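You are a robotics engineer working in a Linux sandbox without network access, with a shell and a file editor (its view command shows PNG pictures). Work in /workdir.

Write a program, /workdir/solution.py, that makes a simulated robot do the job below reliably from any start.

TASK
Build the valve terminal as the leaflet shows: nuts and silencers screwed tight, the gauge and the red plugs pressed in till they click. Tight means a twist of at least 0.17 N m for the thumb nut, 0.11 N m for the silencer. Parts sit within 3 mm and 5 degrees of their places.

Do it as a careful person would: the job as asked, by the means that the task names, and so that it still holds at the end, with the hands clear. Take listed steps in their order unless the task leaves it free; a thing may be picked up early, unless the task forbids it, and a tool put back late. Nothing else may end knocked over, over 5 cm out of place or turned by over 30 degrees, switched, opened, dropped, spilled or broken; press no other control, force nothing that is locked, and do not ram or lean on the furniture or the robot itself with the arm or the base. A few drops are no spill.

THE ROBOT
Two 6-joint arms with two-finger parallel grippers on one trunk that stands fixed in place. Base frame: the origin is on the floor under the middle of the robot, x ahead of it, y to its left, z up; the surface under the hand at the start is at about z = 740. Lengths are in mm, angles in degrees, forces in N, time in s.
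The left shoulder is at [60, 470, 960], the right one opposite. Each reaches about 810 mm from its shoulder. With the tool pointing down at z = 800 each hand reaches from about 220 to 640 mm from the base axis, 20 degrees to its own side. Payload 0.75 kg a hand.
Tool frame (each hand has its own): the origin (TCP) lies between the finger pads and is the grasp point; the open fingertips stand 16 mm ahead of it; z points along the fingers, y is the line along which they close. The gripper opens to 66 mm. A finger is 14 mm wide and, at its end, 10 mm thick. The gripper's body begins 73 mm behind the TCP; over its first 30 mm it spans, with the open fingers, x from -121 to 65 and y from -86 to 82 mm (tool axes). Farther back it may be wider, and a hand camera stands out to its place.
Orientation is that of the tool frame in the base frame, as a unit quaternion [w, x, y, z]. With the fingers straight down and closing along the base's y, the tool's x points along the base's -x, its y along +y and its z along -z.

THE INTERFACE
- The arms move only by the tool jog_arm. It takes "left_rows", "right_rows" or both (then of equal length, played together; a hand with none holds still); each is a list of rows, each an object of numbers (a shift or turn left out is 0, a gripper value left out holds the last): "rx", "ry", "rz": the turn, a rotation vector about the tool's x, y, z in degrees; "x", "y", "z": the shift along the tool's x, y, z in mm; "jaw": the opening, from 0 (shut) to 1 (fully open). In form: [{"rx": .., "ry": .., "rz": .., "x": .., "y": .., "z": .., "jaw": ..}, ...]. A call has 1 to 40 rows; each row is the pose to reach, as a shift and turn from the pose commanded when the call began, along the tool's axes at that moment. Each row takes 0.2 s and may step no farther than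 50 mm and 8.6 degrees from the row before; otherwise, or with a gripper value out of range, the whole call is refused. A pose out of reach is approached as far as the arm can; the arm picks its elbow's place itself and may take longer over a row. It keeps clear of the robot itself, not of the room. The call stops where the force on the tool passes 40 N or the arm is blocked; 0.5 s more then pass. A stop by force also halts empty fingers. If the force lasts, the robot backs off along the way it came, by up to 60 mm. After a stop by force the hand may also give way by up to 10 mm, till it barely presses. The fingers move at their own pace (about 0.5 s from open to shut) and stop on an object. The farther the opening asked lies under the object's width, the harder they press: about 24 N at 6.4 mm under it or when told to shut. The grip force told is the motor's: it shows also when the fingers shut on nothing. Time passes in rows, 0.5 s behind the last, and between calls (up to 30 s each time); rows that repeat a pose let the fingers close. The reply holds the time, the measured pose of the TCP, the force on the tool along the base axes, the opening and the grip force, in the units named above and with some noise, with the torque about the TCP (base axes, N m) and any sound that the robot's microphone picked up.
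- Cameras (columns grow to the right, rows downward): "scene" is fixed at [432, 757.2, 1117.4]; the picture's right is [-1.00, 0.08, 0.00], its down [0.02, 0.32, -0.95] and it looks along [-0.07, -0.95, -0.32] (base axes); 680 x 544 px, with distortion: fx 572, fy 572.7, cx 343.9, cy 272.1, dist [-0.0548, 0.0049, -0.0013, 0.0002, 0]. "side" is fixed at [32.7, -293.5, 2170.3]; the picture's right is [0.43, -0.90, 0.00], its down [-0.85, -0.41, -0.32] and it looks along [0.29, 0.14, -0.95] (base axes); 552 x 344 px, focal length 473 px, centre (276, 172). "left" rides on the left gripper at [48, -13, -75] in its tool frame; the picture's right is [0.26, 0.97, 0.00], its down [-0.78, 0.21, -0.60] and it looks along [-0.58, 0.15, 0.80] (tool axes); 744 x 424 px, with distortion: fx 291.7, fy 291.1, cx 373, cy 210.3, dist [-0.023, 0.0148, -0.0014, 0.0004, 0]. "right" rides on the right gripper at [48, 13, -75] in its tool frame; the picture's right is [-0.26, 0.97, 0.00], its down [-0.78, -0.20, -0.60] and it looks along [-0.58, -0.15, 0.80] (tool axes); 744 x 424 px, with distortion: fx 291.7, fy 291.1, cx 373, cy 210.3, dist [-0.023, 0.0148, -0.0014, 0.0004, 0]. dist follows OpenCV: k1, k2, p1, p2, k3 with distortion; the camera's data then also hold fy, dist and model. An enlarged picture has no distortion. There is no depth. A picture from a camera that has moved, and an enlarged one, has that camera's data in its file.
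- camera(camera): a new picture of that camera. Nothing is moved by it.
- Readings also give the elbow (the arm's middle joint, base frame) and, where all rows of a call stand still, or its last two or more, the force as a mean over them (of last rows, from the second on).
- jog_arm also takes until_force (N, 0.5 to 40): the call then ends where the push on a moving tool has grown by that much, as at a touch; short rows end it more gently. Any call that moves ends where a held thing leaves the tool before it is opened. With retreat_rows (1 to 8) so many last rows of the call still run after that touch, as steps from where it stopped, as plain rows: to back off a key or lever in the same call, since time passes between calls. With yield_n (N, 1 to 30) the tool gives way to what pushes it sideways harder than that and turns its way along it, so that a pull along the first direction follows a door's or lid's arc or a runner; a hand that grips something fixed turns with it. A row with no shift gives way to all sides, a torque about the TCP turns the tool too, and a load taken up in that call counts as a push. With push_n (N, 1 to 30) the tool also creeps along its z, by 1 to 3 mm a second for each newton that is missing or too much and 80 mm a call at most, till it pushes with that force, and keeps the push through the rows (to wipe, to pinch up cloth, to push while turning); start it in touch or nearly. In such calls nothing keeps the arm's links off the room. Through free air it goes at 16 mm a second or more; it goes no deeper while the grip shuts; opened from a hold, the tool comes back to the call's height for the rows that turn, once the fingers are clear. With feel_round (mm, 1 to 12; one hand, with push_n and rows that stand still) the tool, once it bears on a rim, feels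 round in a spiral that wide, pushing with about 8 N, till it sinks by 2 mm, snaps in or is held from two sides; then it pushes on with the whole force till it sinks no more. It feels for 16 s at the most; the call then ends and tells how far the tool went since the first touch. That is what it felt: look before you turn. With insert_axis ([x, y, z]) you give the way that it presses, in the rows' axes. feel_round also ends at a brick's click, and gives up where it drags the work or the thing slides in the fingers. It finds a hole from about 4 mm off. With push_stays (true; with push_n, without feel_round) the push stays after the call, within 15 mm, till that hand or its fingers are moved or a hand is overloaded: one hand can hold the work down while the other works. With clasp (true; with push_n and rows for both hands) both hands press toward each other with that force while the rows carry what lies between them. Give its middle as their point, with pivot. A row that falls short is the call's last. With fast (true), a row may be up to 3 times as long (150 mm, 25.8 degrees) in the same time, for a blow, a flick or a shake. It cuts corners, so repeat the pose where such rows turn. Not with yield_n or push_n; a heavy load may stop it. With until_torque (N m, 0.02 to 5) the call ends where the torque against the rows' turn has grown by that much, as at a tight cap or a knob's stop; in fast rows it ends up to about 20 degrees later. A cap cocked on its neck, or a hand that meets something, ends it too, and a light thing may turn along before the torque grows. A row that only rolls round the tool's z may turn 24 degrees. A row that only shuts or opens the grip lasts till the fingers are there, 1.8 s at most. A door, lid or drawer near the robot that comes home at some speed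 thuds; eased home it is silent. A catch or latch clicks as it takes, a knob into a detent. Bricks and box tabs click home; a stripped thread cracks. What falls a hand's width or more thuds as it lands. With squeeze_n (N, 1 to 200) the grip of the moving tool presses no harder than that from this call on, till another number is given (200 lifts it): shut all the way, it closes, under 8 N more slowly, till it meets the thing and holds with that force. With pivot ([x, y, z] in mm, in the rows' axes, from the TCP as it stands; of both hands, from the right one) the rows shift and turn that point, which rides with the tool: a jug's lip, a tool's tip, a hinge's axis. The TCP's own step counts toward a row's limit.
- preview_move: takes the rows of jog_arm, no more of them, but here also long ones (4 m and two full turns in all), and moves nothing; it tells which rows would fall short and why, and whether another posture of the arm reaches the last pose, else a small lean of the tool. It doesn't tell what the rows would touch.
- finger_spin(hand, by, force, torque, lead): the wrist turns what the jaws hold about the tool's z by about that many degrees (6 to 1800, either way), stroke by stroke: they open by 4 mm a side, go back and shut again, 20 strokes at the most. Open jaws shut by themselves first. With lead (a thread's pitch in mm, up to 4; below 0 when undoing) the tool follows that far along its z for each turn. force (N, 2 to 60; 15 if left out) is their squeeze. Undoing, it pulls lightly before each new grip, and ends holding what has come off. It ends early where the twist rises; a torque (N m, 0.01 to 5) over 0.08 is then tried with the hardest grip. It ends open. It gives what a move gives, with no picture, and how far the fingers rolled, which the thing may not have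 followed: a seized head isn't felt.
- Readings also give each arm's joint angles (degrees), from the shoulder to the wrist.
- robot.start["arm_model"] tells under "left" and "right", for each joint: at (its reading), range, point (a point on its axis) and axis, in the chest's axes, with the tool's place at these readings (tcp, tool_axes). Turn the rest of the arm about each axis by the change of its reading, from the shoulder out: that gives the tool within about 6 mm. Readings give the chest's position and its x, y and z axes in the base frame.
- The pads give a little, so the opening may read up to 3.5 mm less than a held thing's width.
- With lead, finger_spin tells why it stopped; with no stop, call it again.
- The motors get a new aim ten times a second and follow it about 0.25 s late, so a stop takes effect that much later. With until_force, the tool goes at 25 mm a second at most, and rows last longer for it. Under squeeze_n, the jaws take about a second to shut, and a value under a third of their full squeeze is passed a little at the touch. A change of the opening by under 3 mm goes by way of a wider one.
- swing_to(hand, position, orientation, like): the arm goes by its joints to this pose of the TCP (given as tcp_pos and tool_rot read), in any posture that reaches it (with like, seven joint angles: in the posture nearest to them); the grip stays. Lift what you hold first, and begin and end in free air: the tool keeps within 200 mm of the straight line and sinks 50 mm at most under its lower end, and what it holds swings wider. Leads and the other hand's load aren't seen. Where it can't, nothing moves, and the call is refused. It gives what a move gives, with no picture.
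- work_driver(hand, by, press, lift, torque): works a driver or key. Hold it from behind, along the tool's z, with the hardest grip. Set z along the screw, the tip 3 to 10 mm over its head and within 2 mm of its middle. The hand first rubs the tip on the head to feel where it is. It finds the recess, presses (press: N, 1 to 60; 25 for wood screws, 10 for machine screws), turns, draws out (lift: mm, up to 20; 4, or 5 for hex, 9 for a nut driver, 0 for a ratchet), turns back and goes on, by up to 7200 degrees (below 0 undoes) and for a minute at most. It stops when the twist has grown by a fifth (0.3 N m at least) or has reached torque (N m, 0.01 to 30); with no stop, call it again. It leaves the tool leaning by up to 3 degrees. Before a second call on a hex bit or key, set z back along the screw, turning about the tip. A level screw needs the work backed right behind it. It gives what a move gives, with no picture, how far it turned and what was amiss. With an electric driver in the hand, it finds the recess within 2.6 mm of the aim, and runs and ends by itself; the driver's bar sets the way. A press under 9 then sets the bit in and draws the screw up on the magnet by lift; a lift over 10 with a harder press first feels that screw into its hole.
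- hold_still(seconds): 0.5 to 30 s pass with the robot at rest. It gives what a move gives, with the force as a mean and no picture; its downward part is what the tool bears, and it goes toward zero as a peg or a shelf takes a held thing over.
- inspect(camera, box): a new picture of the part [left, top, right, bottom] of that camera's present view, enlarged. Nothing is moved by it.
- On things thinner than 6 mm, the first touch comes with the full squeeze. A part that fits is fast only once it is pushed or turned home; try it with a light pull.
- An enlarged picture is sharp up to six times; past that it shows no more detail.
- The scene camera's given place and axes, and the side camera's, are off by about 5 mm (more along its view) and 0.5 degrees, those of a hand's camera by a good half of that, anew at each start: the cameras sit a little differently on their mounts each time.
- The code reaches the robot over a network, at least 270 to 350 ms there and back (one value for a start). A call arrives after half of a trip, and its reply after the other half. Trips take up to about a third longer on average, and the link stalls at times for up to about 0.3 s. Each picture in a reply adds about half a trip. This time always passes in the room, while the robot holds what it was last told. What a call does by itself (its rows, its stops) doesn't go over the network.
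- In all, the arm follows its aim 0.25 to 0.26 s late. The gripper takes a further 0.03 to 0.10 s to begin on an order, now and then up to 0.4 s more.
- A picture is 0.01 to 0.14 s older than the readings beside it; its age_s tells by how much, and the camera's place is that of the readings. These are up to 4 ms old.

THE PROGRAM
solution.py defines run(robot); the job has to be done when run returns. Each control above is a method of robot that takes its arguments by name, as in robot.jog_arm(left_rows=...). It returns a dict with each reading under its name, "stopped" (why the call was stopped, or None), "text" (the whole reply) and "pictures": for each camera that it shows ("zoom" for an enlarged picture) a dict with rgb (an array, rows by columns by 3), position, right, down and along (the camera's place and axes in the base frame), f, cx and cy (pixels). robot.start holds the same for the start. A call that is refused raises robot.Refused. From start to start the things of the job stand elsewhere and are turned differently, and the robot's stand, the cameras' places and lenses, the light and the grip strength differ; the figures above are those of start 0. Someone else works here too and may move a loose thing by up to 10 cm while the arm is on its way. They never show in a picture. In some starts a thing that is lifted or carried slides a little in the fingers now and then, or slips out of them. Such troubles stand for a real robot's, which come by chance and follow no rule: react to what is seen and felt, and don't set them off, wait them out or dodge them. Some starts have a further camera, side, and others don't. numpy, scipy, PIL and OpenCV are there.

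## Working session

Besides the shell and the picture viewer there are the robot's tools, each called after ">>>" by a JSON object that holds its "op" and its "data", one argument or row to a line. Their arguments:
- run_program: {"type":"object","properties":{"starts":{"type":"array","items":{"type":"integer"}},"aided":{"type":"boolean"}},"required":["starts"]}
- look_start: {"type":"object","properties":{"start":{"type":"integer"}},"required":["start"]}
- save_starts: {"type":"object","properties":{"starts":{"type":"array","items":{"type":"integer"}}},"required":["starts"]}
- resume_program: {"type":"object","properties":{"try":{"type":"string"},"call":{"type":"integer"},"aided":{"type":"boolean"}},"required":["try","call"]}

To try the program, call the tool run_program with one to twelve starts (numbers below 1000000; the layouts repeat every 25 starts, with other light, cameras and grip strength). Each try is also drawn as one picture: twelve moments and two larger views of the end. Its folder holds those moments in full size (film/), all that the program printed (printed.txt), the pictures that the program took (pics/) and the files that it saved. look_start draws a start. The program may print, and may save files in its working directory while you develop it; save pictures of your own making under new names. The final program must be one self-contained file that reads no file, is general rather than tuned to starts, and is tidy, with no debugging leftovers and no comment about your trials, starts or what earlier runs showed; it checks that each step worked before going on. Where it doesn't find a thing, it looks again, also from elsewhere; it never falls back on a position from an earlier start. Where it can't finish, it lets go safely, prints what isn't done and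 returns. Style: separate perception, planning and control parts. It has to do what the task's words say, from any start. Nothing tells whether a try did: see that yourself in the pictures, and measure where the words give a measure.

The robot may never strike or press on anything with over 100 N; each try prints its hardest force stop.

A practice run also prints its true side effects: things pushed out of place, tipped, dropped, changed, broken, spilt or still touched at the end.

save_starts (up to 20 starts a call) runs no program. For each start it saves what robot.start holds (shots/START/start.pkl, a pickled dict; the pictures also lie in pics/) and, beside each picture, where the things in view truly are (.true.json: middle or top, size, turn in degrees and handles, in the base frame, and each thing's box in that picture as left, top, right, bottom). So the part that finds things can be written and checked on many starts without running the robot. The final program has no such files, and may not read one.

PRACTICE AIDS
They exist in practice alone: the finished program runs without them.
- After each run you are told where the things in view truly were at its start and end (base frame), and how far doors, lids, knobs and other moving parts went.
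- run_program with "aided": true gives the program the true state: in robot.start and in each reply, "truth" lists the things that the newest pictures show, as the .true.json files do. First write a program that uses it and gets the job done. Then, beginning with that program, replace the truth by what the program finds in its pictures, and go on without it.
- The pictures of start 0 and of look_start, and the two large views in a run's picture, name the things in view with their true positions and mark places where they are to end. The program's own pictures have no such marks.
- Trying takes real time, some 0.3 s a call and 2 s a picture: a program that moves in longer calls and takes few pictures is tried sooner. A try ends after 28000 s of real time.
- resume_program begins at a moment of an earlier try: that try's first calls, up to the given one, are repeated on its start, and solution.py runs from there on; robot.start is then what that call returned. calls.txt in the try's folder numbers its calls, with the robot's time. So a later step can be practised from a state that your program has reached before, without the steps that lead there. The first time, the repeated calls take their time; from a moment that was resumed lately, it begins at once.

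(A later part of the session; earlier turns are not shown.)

```bash
cd /workdir && cat src/35_detect.py src/42_calibration.py src/44_world.py
```

```text
# ======================================================================================
# Perception: finding loose things in wide pictures
# ======================================================================================

PALETTE = np.array([MAT, ALUMINIUM, GREY, DARK, BLACK, WHITE, BLUE, GREEN, ORANGE, RED, BRASS, OLIVE, BRONZE], float)
SHADES = np.array([(0.62, 1.45), (0.25, 1.3), (0.28, 1.3), (0.25, 1.7), (0.2, 2.0), (0.4, 1.2)] + 7 * [(0.33, 1.3)])
WORST_MISFIT = 90
UNKNOWN = -1


def palette_indices(colours):
    return np.linalg.norm(np.asarray(colours, float)[..., None, :] - PALETTE, axis=-1).argmin(-1)


def colour_misfits(rgb):
    """How badly each colour of the palette explains each pixel, in any shade that the light may give it."""
    rgb = cv2.GaussianBlur(rgb.astype(np.float32), (0, 0), 0.6)
    power = np.sum(rgb ** 2, 2)
    misfits = []
    for colour, shades in zip(PALETTE.astype(np.float32), SHADES.astype(np.float32)):
        along, strength = rgb @ colour, colour @ colour
        shade = np.clip(along / strength, *shades)
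        doubt = 3 + 0.017 * np.sqrt(power) + 0.17 * shade * max(0, np.linalg.norm(colour - colour.mean()) - 20)
        misfits.append(np.clip(10 * (power - 2 * shade * along + shade ** 2 * strength) / doubt ** 2, 0, WORST_MISFIT))
    return np.array(misfits).astype(np.uint8)


class View:
    """A wide picture, with what each pixel should show of the things that are known so far."""

    def __init__(self, picture, camera):
        self.picture, self.camera, self.eye = picture, camera, camera[:3, 3]
        self.misfits = colour_misfits(picture.rgb)
        self.depth = np.full(picture.rgb.shape[:2], np.inf, np.float32)
        self.expected = np.full(picture.rgb.shape[:2], UNKNOWN, np.int8)
        self._background = None

    def add(self, body, colours_known=True):
        seen = Body(body.shape, inverse(self.camera) @ body.frame)
        corners, size = apply(seen.frame, body.shape.corners), self.picture.size
        outline = self.picture.project(corners) if corners[:, 2].min() > 1 else np.array([0 * size, size])
        (left, top), (right, bottom) = (np.clip([outline.min(0), outline.max(0) + 2], 0, size) // 2).astype(int)
        if right <= left or bottom <= top or corners[:, 2].max() < 1:
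            return
        hits = cast_rays([seen], self.picture.rays(2 * grid(range(top, bottom), range(left, right))[:, ::-1] + 0.5))
        colours = palette_indices(body.shape.colours)[hits.solid] if colours_known else np.full(len(hits.solid), UNKNOWN)
        depth, colours = (values.reshape(bottom - top, -1).repeat(2, 0).repeat(2, 1) for values in (hits.depth, colours))
        window = np.s_[2 * top:2 * bottom, 2 * left:2 * right]
        nearer = depth < self.depth[window]
        self.depth[window][nearer], self.expected[window][nearer] = depth[nearer], colours[nearer]
        self._background = None

    @property
    def background(self):
        """How badly the known things explain each pixel; below zero where nothing can be told."""
        if self._background is None:
            self._background = np.full(self.expected.shape, WORST_MISFIT, np.int16)
            for index in np.unique(self.expected):
                reach = 11 if index == UNKNOWN else 5
                near = cv2.dilate((self.expected == index).astype(np.uint8), np.ones((reach, reach), np.uint8)) > 0
                self._background[near] = np.minimum(self._background[near],
                                                    -1 if index == UNKNOWN else self.misfits[index][near])
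            self._background[[0, -1]] = self._background[:, [0, -1]] = -1
        return self._background

    def _look_up(self, points, shifts):
        """The pixel of each point at each shift, as a flat index, and whether it shows."""
        rotation, picture = self.camera[:3, :3], self.picture
        x, y, z = (((points - self.eye) @ rotation).T[:, None].astype(np.float32)
                   + (shifts @ rotation).T[..., None].astype(np.float32))
        scale = np.float32(picture.f) / np.maximum(z, 1)
        u, v = (np.clip(values * scale + np.float32(centre + 0.5), 0, size - 1).astype(np.int32)
                for values, centre, size in zip((x, y), picture.centre, picture.size))
        pixel = v * picture.size[0] + u
        return pixel, (z < self.depth.take(pixel) + 6) & (self.background.take(pixel) >= 0)

    def shows(self, points):
        return self._look_up(points, np.zeros((1, 3)))[1][0]

    def evidence(self, points, colours, shifts):
        """For each shift: how much better points of these colours would explain the picture, and how many show."""
        pixel, shown = self._look_up(points, shifts)
        gain = self.background.take(pixel) - self.misfits.take(pixel + colours * self.depth.size)
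        return np.sum(gain * shown, -1) / WORST_MISFIT, shown.sum(-1)

    def blobs(self, colour):
        """Directions from the eye toward the patches of this colour that nothing known explains."""
        mask = (self.misfits[palette_indices(colour)] < 0.35 * WORST_MISFIT) & (self.background > 0.6 * WORST_MISFIT)
        _, _, stats, middles = cv2.connectedComponentsWithStats(mask.astype(np.uint8))
        u, v = middles[1:].round().astype(int).T
        area = stats[1:, 4] * (np.minimum(self.depth[v, u], 600) / self.picture.f) ** 2
        chosen = (area > 45) & (stats[1:, 4] > 14)
        return self.picture.rays(middles[1:][chosen]) @ self.camera[:3, :3].T


@functools.cache
def surface_points(shape, direction, step):
    """Points of the shape that show along a direction, `step` mm apart across it, and their colours."""
    along = unit(np.array(direction))
    across = turn_between(Z, along)[:, :2].T
    reach = 1.1 * np.abs((shape.corners - shape.middle) @ across.T).max(0)
    rays = 400 * along + grid(span(reach[0], step), span(reach[1], step)) @ across
    eye = shape.middle - 400 * along
    depth, solid, _ = shape.cast(eye, rays)
    hit = solid >= 0
    return eye + rays[hit] * depth[hit, None], palette_indices(shape.colours)[solid[hit]]


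@dataclass
class Match:
    """A pose of a thing; `score` is the area (mm²) of the pictures that it explains, `quality` the share."""
    frame: np.ndarray
    score: float
    quality: float


def best_match(views, shape, frames, shifts, step):
    """The best of these poses of the shape, each tried at all of the level shifts."""
    best = Match(frames[0], -np.inf, 0.0)
    for frame in frames:
        gain, shown, whole = np.zeros(len(shifts)), np.zeros(len(shifts)), 0
        for view in views:
            direction = np.round(5 * unit(shape.middle - (view.eye - frame[:3, 3]) @ frame[:3, :3]))
            points, colours = surface_points(shape, tuple(direction), step)
            more = view.evidence(apply(frame, points), colours, shifts)
            gain, shown, whole = gain + more[0], shown + more[1], max(whole, len(points))
        index = gain.argmax()
        if gain[index] * step ** 2 > best.score:
            best = Match(moved(frame, shifts[index]), gain[index] * step ** 2, gain[index] / max(shown[index], whole))
    return best


def refined(views, shape, match, yaws, reach, step):
    """The best pose near a match."""
    middle = apply(match.frame, shape.middle)
    frames = [pose(middle) @ yawed(yaw) @ moved(match.frame, -middle) for yaw in yaws]
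    return best_match(views, shape, frames, grid(span(reach, reach / 3), span(reach, reach / 3), [0]), step)


def clearest(views, point, count):
    """The views that show the most round this point, from the nearest."""
    around = point + grid(span(16, 8), span(16, 8), [0])
    merits = np.array([view.shows(around).mean() ** 2 / np.linalg.norm(point - view.eye) for view in views])
    return [views[index] for index in np.argsort(-merits)[:count] if merits[index] > 0]


def match_at_blob(views, kind, eye, ray, level):
    """The pose at rest on that level in which a part of this kind best explains a patch of its colour."""
    shape, matches = kind.shape, []
    views = clearest(views, eye + ray * (level + 15 - eye[2]) / ray[2], 3)
    turn_step, step = (6, 3.0) if kind is BAR else (20, max(1.8, shape.radius / 11))
    for rest in kind.rests():
        upright = kind.is_round and abs(rest[2, 2]) > 0.9
        frames = [yawed(yaw) @ rest for yaw in ([0] if upright else range(0, 180 if kind is BAR else 360, turn_step))]
        keys = [apply(frame, shape.centres[0]) for frame in frames]
        frames = [moved(frame, eye + ray * (level + key[2] - eye[2]) / ray[2] - key) for frame, key in zip(frames, keys)]
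        match = best_match(views, shape, frames, grid(span(8, 4), span(8, 4), [0]), step)
        for scale in (1.0, 0.5):
            if kind is BAR:
                match = best_match(views, shape, [match.frame], np.outer(span(90, 5), match.frame[:3, 1]), step)
            match = refined(views, shape, match, [0] if upright else scale * span(turn_step / 2, turn_step / 4),
                            5 * scale, step)
        matches.append(match)
        if match.quality > (0.72 if kind.is_round else 0.5):
            break
    return max(matches, key=lambda match: match.score * (1.2 if match is matches[0] else 1))


def find_parts(views, kind, count, levels_under):
    """Poses of at most `count` parts of this kind, which then count as known in the views.

    `levels_under(eye, ray)` gives the heights of the faces on which a thing seen that way may rest."""
    blobs = [(view.eye, ray) for view in views for ray in view.blobs(kind.shape.colours[0]) if ray[2] < -0.1]
    blobs.sort(key=lambda blob: unit(blob[1])[2])
    matches, tried = [], []
    for eye, ray in blobs:
        if sum(match.quality > 0.55 for match in matches) >= 2 * count:
            break
        if any(np.linalg.norm(np.cross(unit(ray), point - eye)) < reach for point, reach in tried):
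            continue
        for level in levels_under(eye, ray):
            match = match_at_blob(views, kind, eye, ray, level)
            tried.append((eye + ray * (level + 15 - eye[2]) / ray[2], 8))
            if match.quality > 0.3:
                matches.append(match)
            if match.quality > 0.5:
                tried.append((apply(match.frame, kind.shape.centres[0]), kind.shape.radii[0] * 0.8))
    found = []
    while matches and len(found) < count:
        match = matches.pop(int(np.argmax([match.score * match.quality for match in matches])))
        middle = apply(match.frame, kind.shape.middle)
        again = best_match(clearest(views, middle, 5), kind.shape, [match.frame], np.zeros((1, 3)), 2.0)
        note('match', kind.name, middle, match.frame[2, :3], heading(match.frame[:, 0]), match.score, match.quality, again.quality)
        if again.quality > 0.3:
            found.append(match.frame)
            for view in views:
                view.add(Body(kind.shape, match.frame))
    return found


def find_leaflet(views, station):
    """The leaflet's pose; it stands somewhere behind the manifold and faces the robot."""
    behind = station @ pose((370, -60, -MANIFOLD_HEIGHT))
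    match = best_match(views, LEAFLET, [behind @ yawed(yaw) for yaw in span(36, 9)],
                       grid(span(140, 20), span(300, 30), [0]), 25)
    for scale in (1.0, 0.5, 0.2):
        match = refined(views, LEAFLET, match, scale * span(6, 2), 24 * scale, 12)
    note('leaflet', match.frame[:3, 3], heading(match.frame[:, 0]), match.quality)
    return match.frame if match.quality > 0.15 else None


# ======================================================================================
# Perception: where the hands and their cameras truly are
# ======================================================================================

def read_pose(reply, hand):
    w, x, y, z = reply[hand + "_tool_rot"]
    return pose(reply[hand + "_tcp_pos"], Rotation.from_quat([x, y, z, w]).as_matrix())


class Calibration:
    """Each joint's offset, each camera's shift on its mount and the manifold's pose, from sightings of the manifold."""

    ARM_DOUBT = (1.5, 1.5, 2.0, 4.0, 4.0, 4.0, 2.5, 2.5, 2.5, 0.3, 0.3, 0.3)
    MANIFOLD_DOUBT = (200.0, 200.0, 1.0, 0.005, 0.005, 20.0)
    AHEAD = pose((400, -60, TABLE_TOP + MANIFOLD_HEIGHT))
    MISFIT = spread(0.3, 0.3, 0.3, 0.12, 0.12, 0.1)

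    def __init__(self, start):
        self.linkages = {hand: Linkage(hand, start) for hand in HANDS}
        self.nominal_mounts = {hand: inverse(read_pose(start, hand)) @ Picture(start["pictures"][hand]).frame
                               for hand in HANDS}
        self.prior = spread(*(2 * self.ARM_DOUBT + self.MANIFOLD_DOUBT))
        self.covariance = self.prior
        self.values = np.zeros(30)
        self.sightings = []

    def offsets(self, hand):
        return self.values[12 * HANDS.index(hand):][:6]

    def mount(self, hand):
        return self.nominal_mounts[hand] @ twist_pose(self.values[12 * HANDS.index(hand) + 6:][:6])

    def tool(self, hand, joints):
        return self.linkages[hand].forward(joints + self.offsets(hand))

    def joints_for(self, hand, tools):
        return self.linkages[hand].backward(tools) - self.offsets(hand)

    def camera(self, hand, joints):
        return self.tool(hand, joints) @ self.mount(hand)

    def joints_of_picture(self, hand, picture, near):
        return self.linkages[hand].backward(picture.frame @ inverse(self.nominal_mounts[hand]), near)

    def knows(self, hand):
        return sum(sighting[0] == hand for sighting in self.sightings)

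    @property
    def station(self):
        return self.AHEAD @ twist_pose(self.values[24:])

    def _predict(self, hand, joints):
        """The manifold's pose in the camera's frame, and how each value moves it in its own frame."""
        seen = inverse(self.camera(hand, joints)) @ self.station
        jacobian = np.zeros((6, 30))
        first = 12 * HANDS.index(hand)
        twists = self.linkages[hand].twists(joints + self.offsets(hand))
        jacobian[:, first:first + 6] = -adjoint(inverse(self.station)) @ twists
        jacobian[:, first + 6:first + 12] = -adjoint(inverse(seen))
        jacobian[:, 24:] = np.eye(6)
        return seen, jacobian

    def expect(self, hand, joints):
        """The manifold's pose in the camera's frame, with its covariance."""
        seen, jacobian = self._predict(hand, joints)
        return seen, jacobian @ self.covariance @ jacobian.T + 4 * self.MISFIT

    def learn(self, hand, joints, fit):
        weight = np.linalg.inv(np.linalg.inv(fit.information + 1e-6 * np.eye(6)) + self.MISFIT)
        self.sightings.append((hand, joints, fit.frame, weight))
        for _ in range(6):
            information = np.linalg.inv(self.prior)
            pull = -information @ self.values
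            for hand, joints, frame, weight in self.sightings:
                seen, jacobian = self._predict(hand, joints)
                miss = pose_twist(inverse(seen) @ frame)
                if len(self.sightings) > 8:
                    weight = weight / (1 + miss @ weight @ miss / 30)
                information += jacobian.T @ weight @ jacobian
                pull += jacobian.T @ weight @ miss
            self.covariance = np.linalg.inv(information)
            step = self.covariance @ pull
            self.values = self.values + step
            if np.abs(step).max() < 0.2:
                break


def onto_level(picture, camera, pixels, height):
    """Where the rays through the pixels meet the level plane at that height."""
    rays = picture.rays(np.asarray(pixels, float)) @ camera[:3, :3].T
    return camera[:3, 3] + rays * ((height - camera[2, 3]) / np.minimum(rays[..., 2:], -1e-3))


def find_port_grid(picture, camera):
    """The manifold's pose in the camera's frame, from the two rows of blue ports; None when they don't show."""
    red, green, blue = np.moveaxis(picture.rgb.astype(np.float32) + 8, 2, 0)
    mask = (blue > 1.4 * red) & (blue > 1.12 * green) & (blue > 60)
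    stats = cv2.connectedComponentsWithStats(mask.astype(np.uint8))[2][1:]
    whole = picture.shows(stats[:, :2], 1) & picture.shows(stats[:, :2] + stats[:, 2:4], 1)
    stats = stats[whole & (stats[:, 4] > 15) & (stats[:, 4] < 2500)]
    pixels = stats[:, :2] + (stats[:, 2:4] - 1) / 2
    top = TABLE_TOP + MANIFOLD_HEIGHT
    spots = onto_level(picture, camera, pixels, top + PORT_TOP) @ [1, 1j, 0]
    ports = grid(PORTS, VALVE_PLACES, [PORT_TOP - 0.5])
    gaskets = grid((-12, 4, 20), VALVE_PLACES, [0])[None] + 6 * Y
    pattern = (ports - ports[0]) @ [1, 1j, 0]
    lens = np.array([[picture.f, 0, picture.centre[0]], [0, picture.f, picture.centre[1]], [0, 0, 1]])
    best, darkest = None, 0.9
    for first, last in itertools.permutations(spots, 2):
        scale = (last - first) / pattern[4]
        misses = np.abs((first + scale * pattern)[:, None] - spots)
        met = misses.min(1) < 6
        if not 0.7 < abs(scale) < 1.4 or met.sum() < 9:
            continue
        guess = inverse(camera) @ pose((first.real, first.imag, top)) @ yawed(np.angle(scale, True)) @ pose(-ports[0])
        vector, shift = cv2.solvePnPRefineLM(ports[met], pixels[misses.argmin(1)[met]], lens, None,
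                                             cv2.Rodrigues(guess[:3, :3])[0], guess[:3, 3:].copy())
        frame = pose(shift[:, 0], cv2.Rodrigues(vector)[0])
        brightness = np.mean(picture.colours_at(picture.project(apply(frame, gaskets)), 1)[..., 0])
        beside = np.mean(picture.colours_at(picture.project(apply(frame, gaskets + 8 * Y)), 0.5)[..., 0])
        if brightness / beside < darkest:
            best, darkest = frame, brightness / beside
    return best


# ======================================================================================
# Perception: what is known of the table
# ======================================================================================

@dataclass(eq=False)
class Part:
    kind: Kind
    frame: np.ndarray


class World:
    """The station, the leaflet, the loose parts and the steps whose parts are in their seats."""

    def __init__(self, calibration):
        self.calibration = calibration
        self.leaflet = None
        self.loose = []
        self.seated = []

    @property
    def station(self):
        return self.calibration.station

    def fixtures(self, without=None):
        return ([Body(shape, self.station) for shape in (MANIFOLD, BENCH) if shape is not without]
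                + [Body(step.kind.shape, self.station @ step.seat) for step in self.seated if step is not without])

    def bodies(self, without=None):
        """All that is known, save one shape, seated step or loose part."""
        return (self.fixtures(without) + ([] if self.leaflet is None else [Body(LEAFLET, self.leaflet)])
                + [Body(part.kind.shape, part.frame) for part in self.loose if part is not without])

    def wanted(self, kind):
        """How many parts of this kind should still lie about."""
        return sum(step.kind is kind and step not in self.seated for step in STEPS)

    def levels_under(self, eye, ray):
        """The heights of the level faces on which a thing may rest that is seen along the ray."""
        levels = []
        for solid in MANIFOLD.solids[:2] + BENCH.solids[::-1]:
            level = apply(self.station, solid.top[0])[2]
            point = apply(inverse(self.station), eye + ray * (level + 12 - eye[2]) / ray[2])[:2]
            inside = min(np.min(point - solid.top[0, :2]), np.min(solid.top[2, :2] - point))
            levels += [level] * bool(inside > -3)
            if inside > 15:
                break
        return levels

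    def take_stock(self, views):
        """Finds the leaflet and all loose parts anew."""
        found = find_leaflet(views, self.station)
        self.leaflet = self.leaflet if found is None else found
        if self.leaflet is not None:
            for view in views:
                view.add(Body(LEAFLET, self.leaflet), colours_known=False)
        self.loose = [Part(kind, frame) for kind in KINDS if self.wanted(kind)
                      for frame in find_parts(views, kind, self.wanted(kind), self.levels_under)]
```

```bash
cd /workdir && cat src/46_eye.py src/50_plan.py
```

```text
class Eye:
    """What the camera on one hand tells of the station, of a loose part and of the part in the hand."""

    def __init__(self, robot, arm, world):
        self.robot, self.arm, self.world = robot, arm, world
        self.hand, self.calibration = arm.hand, world.calibration
        self.mat_colour = np.array(MAT)
        self.pictures, self.joints = [], None

    @property
    def camera(self):
        return self.calibration.camera(self.hand, self.joints)

    def _fingers(self):
        return Body(Shape(finger_solids(self.arm.opening)), self.camera @ inverse(self.calibration.mount(self.hand)))

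    def shoot(self, focus=None, margin=14.0):
        """Takes a picture, and an enlarged one of the body in focus."""
        wide = Picture(self.robot.camera(camera=self.hand)["pictures"][self.hand])
        self.joints = self.calibration.joints_of_picture(self.hand, wide, self.arm.joints)
        if wide.mat_colour() is not None:
            self.mat_colour = wide.mat_colour()
        self.pictures = [wide]
        if focus is not None:
            shape = focus.shape
            around = shape.middle + (shape.corners - shape.middle) * (1 + margin / shape.radius)
            pixels = wide.project(apply(inverse(self.camera) @ focus.frame, around))
            size = wide.size * np.clip(np.max(np.ptp(pixels, axis=0) / wide.size), 1 / 6, 1)
            corner = np.clip((pixels.min(0) + pixels.max(0) - size) / 2, 0, wide.size - size)
            if size[0] < 0.85 * wide.size[0]:
                box = np.r_[corner, corner + size].round().astype(int).tolist()
                self.pictures.append(Picture(self.robot.inspect(camera=self.hand, box=box)["pictures"]["zoom"]))
        for picture in self.pictures:
            picture.balance(self.mat_colour)

    def view(self):
        """A new wide picture in which to look for loose parts."""
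        self.shoot()
        view = View(self.pictures[0], self.camera)
        view.add(self._fingers(), colours_known=False)
        for body in self.world.fixtures():
            view.add(body)
        return view

    def _fit(self, shape, guess, prior, others, slack, pictures=None):
        """Fits a shape to the last pictures; `guess` and `others` are given in the base frame, the fit in the camera's."""
        back = inverse(self.camera)
        others = [Body(body.shape, back @ body.frame) for body in others + [self._fingers()]]
        fit = fit_shape(pictures or self.pictures, shape, back @ guess, prior, others, back[:3, 2], slack)
        note_fit(self, shape, back @ guess, fit, others)
        return fit

    def _fit_part(self, kind, guess, doubts, axes, others, slack):
        """The pose of a part near a guess, or None. Each doubt is tried in turn, along these axes, till one fits well."""
        into_part, best = np.kron(np.eye(2), guess[:3, :3].T @ axes), None
        for doubt in doubts:
            prior = into_part @ spread(*doubt) @ into_part.T
            fit = self._fit(kind.shape, guess, prior, others, max(slack, 2 * doubt[0]), self.pictures[::-1])
            if best is None or fit.support > best.support + 0.04:
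                best = fit
            if best.support > 0.68:
                break
        if best.support < 0.45 or best.samples < 40:
            return None
        if kind is GAUGE and best.frame[:3, 2] @ unit(best.frame[:3, 3]) < -0.3:
            best.frame = best.frame @ yawed(dial_turn(self.pictures[-1], best.frame))
        return self.camera @ best.frame

    def station(self, held=()):
        """The station's pose as the last pictures show it, or None. Each sighting improves the calibration."""
        if self.calibration.knows(self.hand):
            seen, prior = self.calibration.expect(self.hand, self.joints)
        else:
            seen, prior = find_port_grid(self.pictures[0], self.camera), spread(4, 4, 8, 5, 8, 2)
            if seen is None:
                return None
        for slack in (2 * np.sqrt(prior[0, 0] + prior[1, 1]), 3):
            shift = self.camera @ seen @ inverse(self.world.station)
            others = [Body(body.shape, shift @ body.frame) for body in self.world.fixtures(without=MANIFOLD)]
            fit = self._fit(MANIFOLD, self.camera @ seen, prior, others + list(held), slack)
            seen = fit.frame
            if slack < 4 and fit.support > 0.72:
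                self.calibration.learn(self.hand, self.joints, fit)
                return self.camera @ fit.frame
        return None

    def loose_part(self, part):
        """Where a loose part lies, from near by; None when it is not there."""
        self.shoot(Body(part.kind.shape, part.frame))
        return self._fit_part(part.kind, part.frame, [(5, 5, 1.5, 0.4, 0.4, 5), (7, 7, 4, 5, 5, 10)], np.eye(3),
                              self.world.bodies(without=part), 10)

    def held_part(self, part, grasp, over_station=False):
        """The tool's pose in the frame of the part that it holds, and the station's pose; either may be None."""
        tool = self.arm.tool
        body = Body(part.kind.shape, tool @ inverse(grasp.tool))
        self.shoot(body, margin=18)
        station = self.station([body]) if over_station else None
        tool = self.calibration.tool(self.hand, self.joints)
        doubts = [(1.5, 0.7, 0.7 if part.kind.is_round else 1.5, 0.7, 2, 2), (5, 1.5, 5, 2, 10, 6)]
        frame = self._fit_part(part.kind, tool @ inverse(grasp.tool), doubts, tool[:3, :3],
                               self.world.bodies(without=part), 3)
        return None if frame is None else inverse(frame) @ tool, station

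    def seated_part(self, step, without):
        """Where the step's part is near its seat, and where that seat is; the first is None when it is not there."""
        body = Body(step.kind.shape, self.world.station @ step.seat)
        self.shoot(body)
        station = self.station([body])
        seat = (self.world.station if station is None else station) @ step.seat
        doubts = [(0.7, 0.7, 2, 1.5, 1.5, 1.5), (4, 4, 6, 8, 8, 8)]
        return self._fit_part(step.kind, seat, doubts, np.eye(3), self.world.bodies(without=without), 3), seat


# ======================================================================================
# Planning: clear ways for the hands
# ======================================================================================

FINGER_POINTS = skin(finger_solids(0), 8)
HOUSING_POINTS = skin(HOUSING, 26)


def finger_points(opening):
    return FINGER_POINTS + np.outer(np.sign(FINGER_POINTS[:, 1]), Y) * opening / 2


class Terrain:
    """Maps of how high things stand, seen from above, with their outlines widened by three margins."""

    TIGHT, NEAR, WIDE = 1.0, 6.0, 13.0
    CORNER, SIZE = np.array([100, -900]), np.array([950, 1500])

    def __init__(self, bodies):
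        pieces = [apply(body.frame, np.r_[solid.bottom, solid.top])
                  for body in bodies + [Body(DECK, np.eye(4))] for solid in body.shape.solids if not solid.painted]
        self.maps = {margin: np.full(self.SIZE[::-1], TABLE_TOP, np.float32)
                     for margin in (self.TIGHT, self.NEAR, self.WIDE)}
        for corners in sorted(pieces, key=lambda corners: corners[:, 2].max()):
            outline = cv2.convexHull(np.round(corners[:, :2] - self.CORNER).astype(np.int32))
            for margin, heights in self.maps.items():
                cv2.fillConvexPoly(heights, outline, corners[:, 2].max())
                cv2.polylines(heights, [outline], True, corners[:, 2].max(), int(2 * margin))

    def height(self, points, margin):
        x, y = (np.clip(points[..., axis] + (0.5 - self.CORNER[axis]), 0, self.SIZE[axis] - 1).astype(int)
                for axis in (0, 1))
        return self.maps[margin][y, x]

    def gap(self, points, margin):
        """How high above the terrain the lowest point of each set stays."""
        return np.min(points[..., 2] - self.height(points, margin), axis=-1)

    def crowding(self, tools, opening, give=0.0):
        """A cost for each pose of a hand that comes down from above; infinite where it would touch something."""
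        costs = np.full(len(tools), np.inf)
        for first in range(0, len(tools), 2000):
            chosen = np.arange(first, min(first + 2000, len(tools)))
            chosen = chosen[self.gap(apply(tools[chosen], HOUSING_POINTS), self.WIDE) > 6 - give]
            fingers = apply(tools[chosen], finger_points(opening))
            costs[chosen] = np.where(self.gap(fingers, self.TIGHT) > -give,
                                     np.clip((2.5 - self.gap(fingers, self.NEAR)) / 6, 0, 1), np.inf)
        return costs


def route(terrain, linkage, start, goal, points):
    """Poses of the tool from one set of joint angles to another, lifted so that `points` of it pass over all that is
    known, and over any part that may have been moved."""
    count = int(np.abs((goal - start) * [2, 2, 2, 1, 1, 0.7]).max() / 5) + 2
    tools = np.array([linkage.forward(joints) for joints in np.linspace(start, goal, count)])
    points = apply(tools, points)
    lift = np.maximum(12 - np.minimum(terrain.gap(points, Terrain.WIDE), points[..., 2].min(1) - TABLE_TOP - 45), 0)
    return raised(tools, uniform_filter1d(maximum_filter1d(lift, 9), 7))


# ======================================================================================
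# Planning: grasps, and where to set a part down when no one grasp brings it to its seat
# ======================================================================================

@dataclass
class Grasp:
    """The tool's pose in a part's frame, and the part's width between the fingers."""
    tool: np.ndarray
    width: float


@dataclass
class Pick:
    """How to take a part: the hand, its pose and its opening on the way down, and how the part will sit in it."""
    hand: str
    tool: np.ndarray
    opening: float
    grasp: Grasp
    cost: float


@functools.cache
def grasps_of(kind):
    """All grasps to choose from: the tool's poses, the widths, and a cost that favours a deep hold."""
    tools, widths, costs = [], [], []
    for pinch in kind.pinches:
        closing = pose(rotation=turn_between(Y, pinch.axis))
        across = kind.is_round and pinch.axis[2] == 0
        flips = yawed(np.arange(0, 360, 15)) @ closing if across else closing @ yawed([0, 180])
        extra = np.hypot(*pinch.point[:2]) / 10 + 2 * (kind.is_round and not across)
        for overlap, cost in ((10.0, 0.0), (5.5, 0.2), (1.7, 0.7)):
            leans = turned(Y, np.arange(0, 360, 7.5)) @ pose((0, 0, overlap - FINGERTIP))
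            more = (pose(pinch.point) @ flips[:, None] @ leans).reshape(-1, 4, 4)
            tools.append(more)
            widths += [pinch.width] * len(more)
            costs += [cost + extra] * len(more)
    return np.concatenate(tools), np.array(widths), np.array(costs)


def strain(joints, tools):
    """A cost for each posture: a stretched arm and a slanting hand are less exact."""
    _, shoulder, elbow, forearm, pitch, roll = np.abs(np.moveaxis(joints, -1, 0))
    slant = np.degrees(np.arccos(np.clip(-tools[..., 2, 2], -1, 1)))
    cost = (np.maximum(75 - elbow, 0) / 30) ** 2 + (slant / 45) ** 2 + (forearm / 90) ** 2 + (roll / 330) ** 2
    cost += np.maximum(shoulder - 64, 0) ** 2 / 10
    possible = (shoulder < 69.2) & (elbow > 26) & (elbow < 155) & (forearm < 90) & (abs(pitch - 66) < 50) & (roll < 160)
    return np.where(possible, cost, np.inf)


class Plan:
    """The cheapest chain of picks and placings that brings a loose part to its step's seat.

    `places` are the poses in which the part may be let go, the seats first, and `to_go` is what it costs from there.
    Without a step, any free place will do that lies away from the part `away_from`."""

    STOP_COST = 2.5
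    SEAT_WEIGHT = 3.0
    PICK_ROOM, SEAT_ROOM = 16.0, 8.0

    def __init__(self, world, part, step, away_from=None):
        self.part, self.step, self.kind, self.away_from = part, step, part.kind, away_from
        self.calibration = world.calibration
        self.terrain = Terrain(world.bodies(without=part))
        self.grasps, self.widths, self.grasp_costs = grasps_of(self.kind)
        seats = np.zeros((0, 4, 4))
        if step is not None:
            seats = world.station @ step.seat @ yawed(np.arange(0, 360, self.kind.alike or 15))
        self.seats = len(seats)
        self.places = np.concatenate([seats, self._stops(world.station)])
        self.to_go = np.where((np.arange(len(self.places)) < self.seats) | (step is None), 0.0, np.inf)
        costs = self._place_costs(self.grasps, self.widths) + self.grasp_costs / 2
        for _ in range(4):
            self.onward = np.min(costs + self.to_go[:, None], axis=1)
            self.to_go = np.minimum(self.to_go, self.STOP_COST + np.min(costs + self.onward[:, None], axis=(0, 2)))

    def _stops(self, station):
        """Free poses on the mat, at spots that are handy for the left hand, for the right one and for both."""
        spots = apply(station, grid(np.arange(MAT_X[0] + 45, 300, 15), np.arange(-520, MAT_Y[1] - 60, 15),
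                                    [-MANIFOLD_HEIGHT]))
        room = np.concatenate([circle(radius, 0) for radius in np.arange(5, min(self.kind.shape.radius, 25) + 18, 10)])
        spots = spots[self.terrain.gap(spots[:, None] + room, Terrain.WIDE) > -2]
        if self.away_from is not None:
            spots = spots[np.linalg.norm(spots - self.away_from.frame[:3, 3], axis=1) > self.away_from.kind.shape.radius + 90]
        left, right = (np.linalg.norm((spots - linkage.shoulder)[:, :2], axis=1)
                       for linkage in self.calibration.linkages.values())
        detour = np.linalg.norm(spots - station[:3, 3], axis=1) / 4
        rests = self.kind.rests()
        frames = (yawed(np.arange(0, 360, 30))[:, None] @ rests[:1 if self.part.frame[2, 2] > 0.9 else 2]).reshape(-1, 4, 4)
        outline, stops = skin(self.kind.shape.solids, 12), []
        for awkwardness in (np.abs(left - 430) + detour, np.abs(right - 430) + detour, np.maximum(left, right)):
            taken = []
            for spot in spots[np.argsort(awkwardness)]:
                if all(np.linalg.norm(spot - other) > 55 for other in taken):
                    points = apply(moved(frames, spot), outline)
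                    on_mat = apply(inverse(station), points)[..., 0].min(1) > MAT_X[0] - 0.25 * self.kind.shape.radius
                    free = on_mat & (self.terrain.height(points, Terrain.WIDE).max(1) < spot[2] + 2)
                    stops += list(moved(frames[free], spot))
                    taken += [spot] * int(free.any())
                    if len(taken) == 2:
                        break
        return np.reshape(stops, (-1, 4, 4))

    def _costs(self, frames, grasps, openings, slant, give=0.0):
        """Costs by hand, frame and grasp of the hand being there, slanting by at most so much."""
        costs = np.full((len(HANDS), len(frames), len(grasps)), np.inf)
        upright = frames[:, 2, :3] @ grasps[:, :3, 2].T < -np.cos(np.radians(slant))
        level = np.abs(frames[:, 2, :3] @ grasps[:, :3, 1].T) < 0.13 + 0.1 * give
        for opening in np.unique(openings):
            frame, grasp = np.nonzero(upright & level & (openings == opening))
            tools = frames[frame] @ grasps[grasp]
            strains = np.array([strain(self.calibration.joints_for(hand, tools), tools) for hand in HANDS])
            reached = np.isfinite(strains).any(0)
            strains[:, reached] += self.terrain.crowding(tools[reached], min(opening, FULL_OPENING), give)
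            costs[:, frame, grasp] = strains
        return costs

    def _place_costs(self, grasps, widths, give=0.0):
        stops = self._costs(self.places[self.seats:], grasps, widths + self.PICK_ROOM, 58, give)
        if self.step is None:
            return stops
        slant = (31 if self.step.fixing == "set" else 2) + 2 * give
        seats = self._costs(self.places[:self.seats], grasps, widths + self.SEAT_ROOM, slant, give) * self.SEAT_WEIGHT
        if self.step.fixing == "screw":
            seats += 3 * np.isinf(seats).mean(1, keepdims=True)
        return np.concatenate([seats, stops], axis=1)

    def _poses_when_held(self):
        """Where the part may be once the fingers have shut, each with the least opening and a cost.

        A long part that is out of reach as it lies is taken askew: the closing fingers turn it and rake it in."""
        frame, shape = self.part.frame, self.kind.shape
        yield frame, 0.0, 0.0
        if self.kind.is_round or frame[2, 2] < 0.9:
            return
        middle, outline = apply(frame, shape.middle), skin(shape.solids, 12)
        narrow = self.kind.pinches[0]
        for size, side, rake in itertools.product((0, 10, 20, 30, 40), (1, -1), (0, 1, -1)):
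            sine, cosine = np.sin(np.radians(size)), np.cos(np.radians(size))
            spare = FULL_OPENING / 2 - (narrow.width / 2 + 18 * sine) / cosine - 5
            shift = rake * spare * about(Z, side * size) @ frame[:3, :3] @ narrow.axis
            sweep = pose(middle + np.linspace(0 * Z, shift, 12)) @ yawed(np.linspace(0, side * size, 12)) @ moved(frame, -middle)
            if spare > 0 and self.terrain.gap(apply(sweep[3:], outline), Terrain.NEAR).min() > -3:
                yield sweep[-1], FULL_OPENING, 1.5 + size / 10 + abs(rake) / 2

    def pick(self, hands_now):
        """The best way to take the part, or None. `hands_now` gives the pose in which each hand is."""
        best = None
        for frame, opening, cost in self._poses_when_held():
            if best is not None and best.cost < cost + 3:
                continue
            openings = np.clip(self.widths + self.PICK_ROOM, opening, FULL_OPENING)
            costs = cost + self._costs(frame[None], self.grasps, openings, 58)[:, 0] + self.onward + self.grasp_costs / 2
            if opening:
                costs[:, self.widths != self.widths[0]] = np.inf
            tools = frame @ self.grasps
            for index, hand in enumerate(HANDS):
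                likeness = np.einsum("nij,ij->n", tools[:, :3, :3], hands_now[hand][:3, :3])
                costs[index] += 0.15 * np.sqrt(np.maximum(3 - likeness, 0))
            index, grasp = np.unravel_index(costs.argmin(), costs.shape)
            if costs[index, grasp] < (np.inf if best is None else best.cost):
                best = Pick(HANDS[index], tools[grasp], openings[grasp], Grasp(self.grasps[grasp], self.widths[grasp]),
                            costs[index, grasp])
        return best

    def place(self, hand, grasp):
        """Where to bring the part as it is held now, and whether that is its seat; None when nowhere will do."""
        costs = self._place_costs(grasp.tool[None], np.array([grasp.width]), give=1.5)[HANDS.index(hand), :, 0]
        index = np.argmin(costs + np.minimum(self.to_go, 100))
        return (self.places[index], index < self.seats) if np.isfinite(costs[index]) else (None, False)

    def free_roll(self, tool, opening, least, most):
        """The widest range of rolls, between these limits, that the open hand can make from this pose."""
        rolls = np.r_[np.arange(0, least, -5)[:0:-1], np.arange(0, most, 5)]
        blocked = np.isinf(self.terrain.crowding(tool @ yawed(rolls), opening, give=1.0))
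        return max(rolls[blocked & (rolls < 0)] + 5, default=rolls[0]), min(rolls[blocked & (rolls > 0)] - 5, default=rolls[-1])
```

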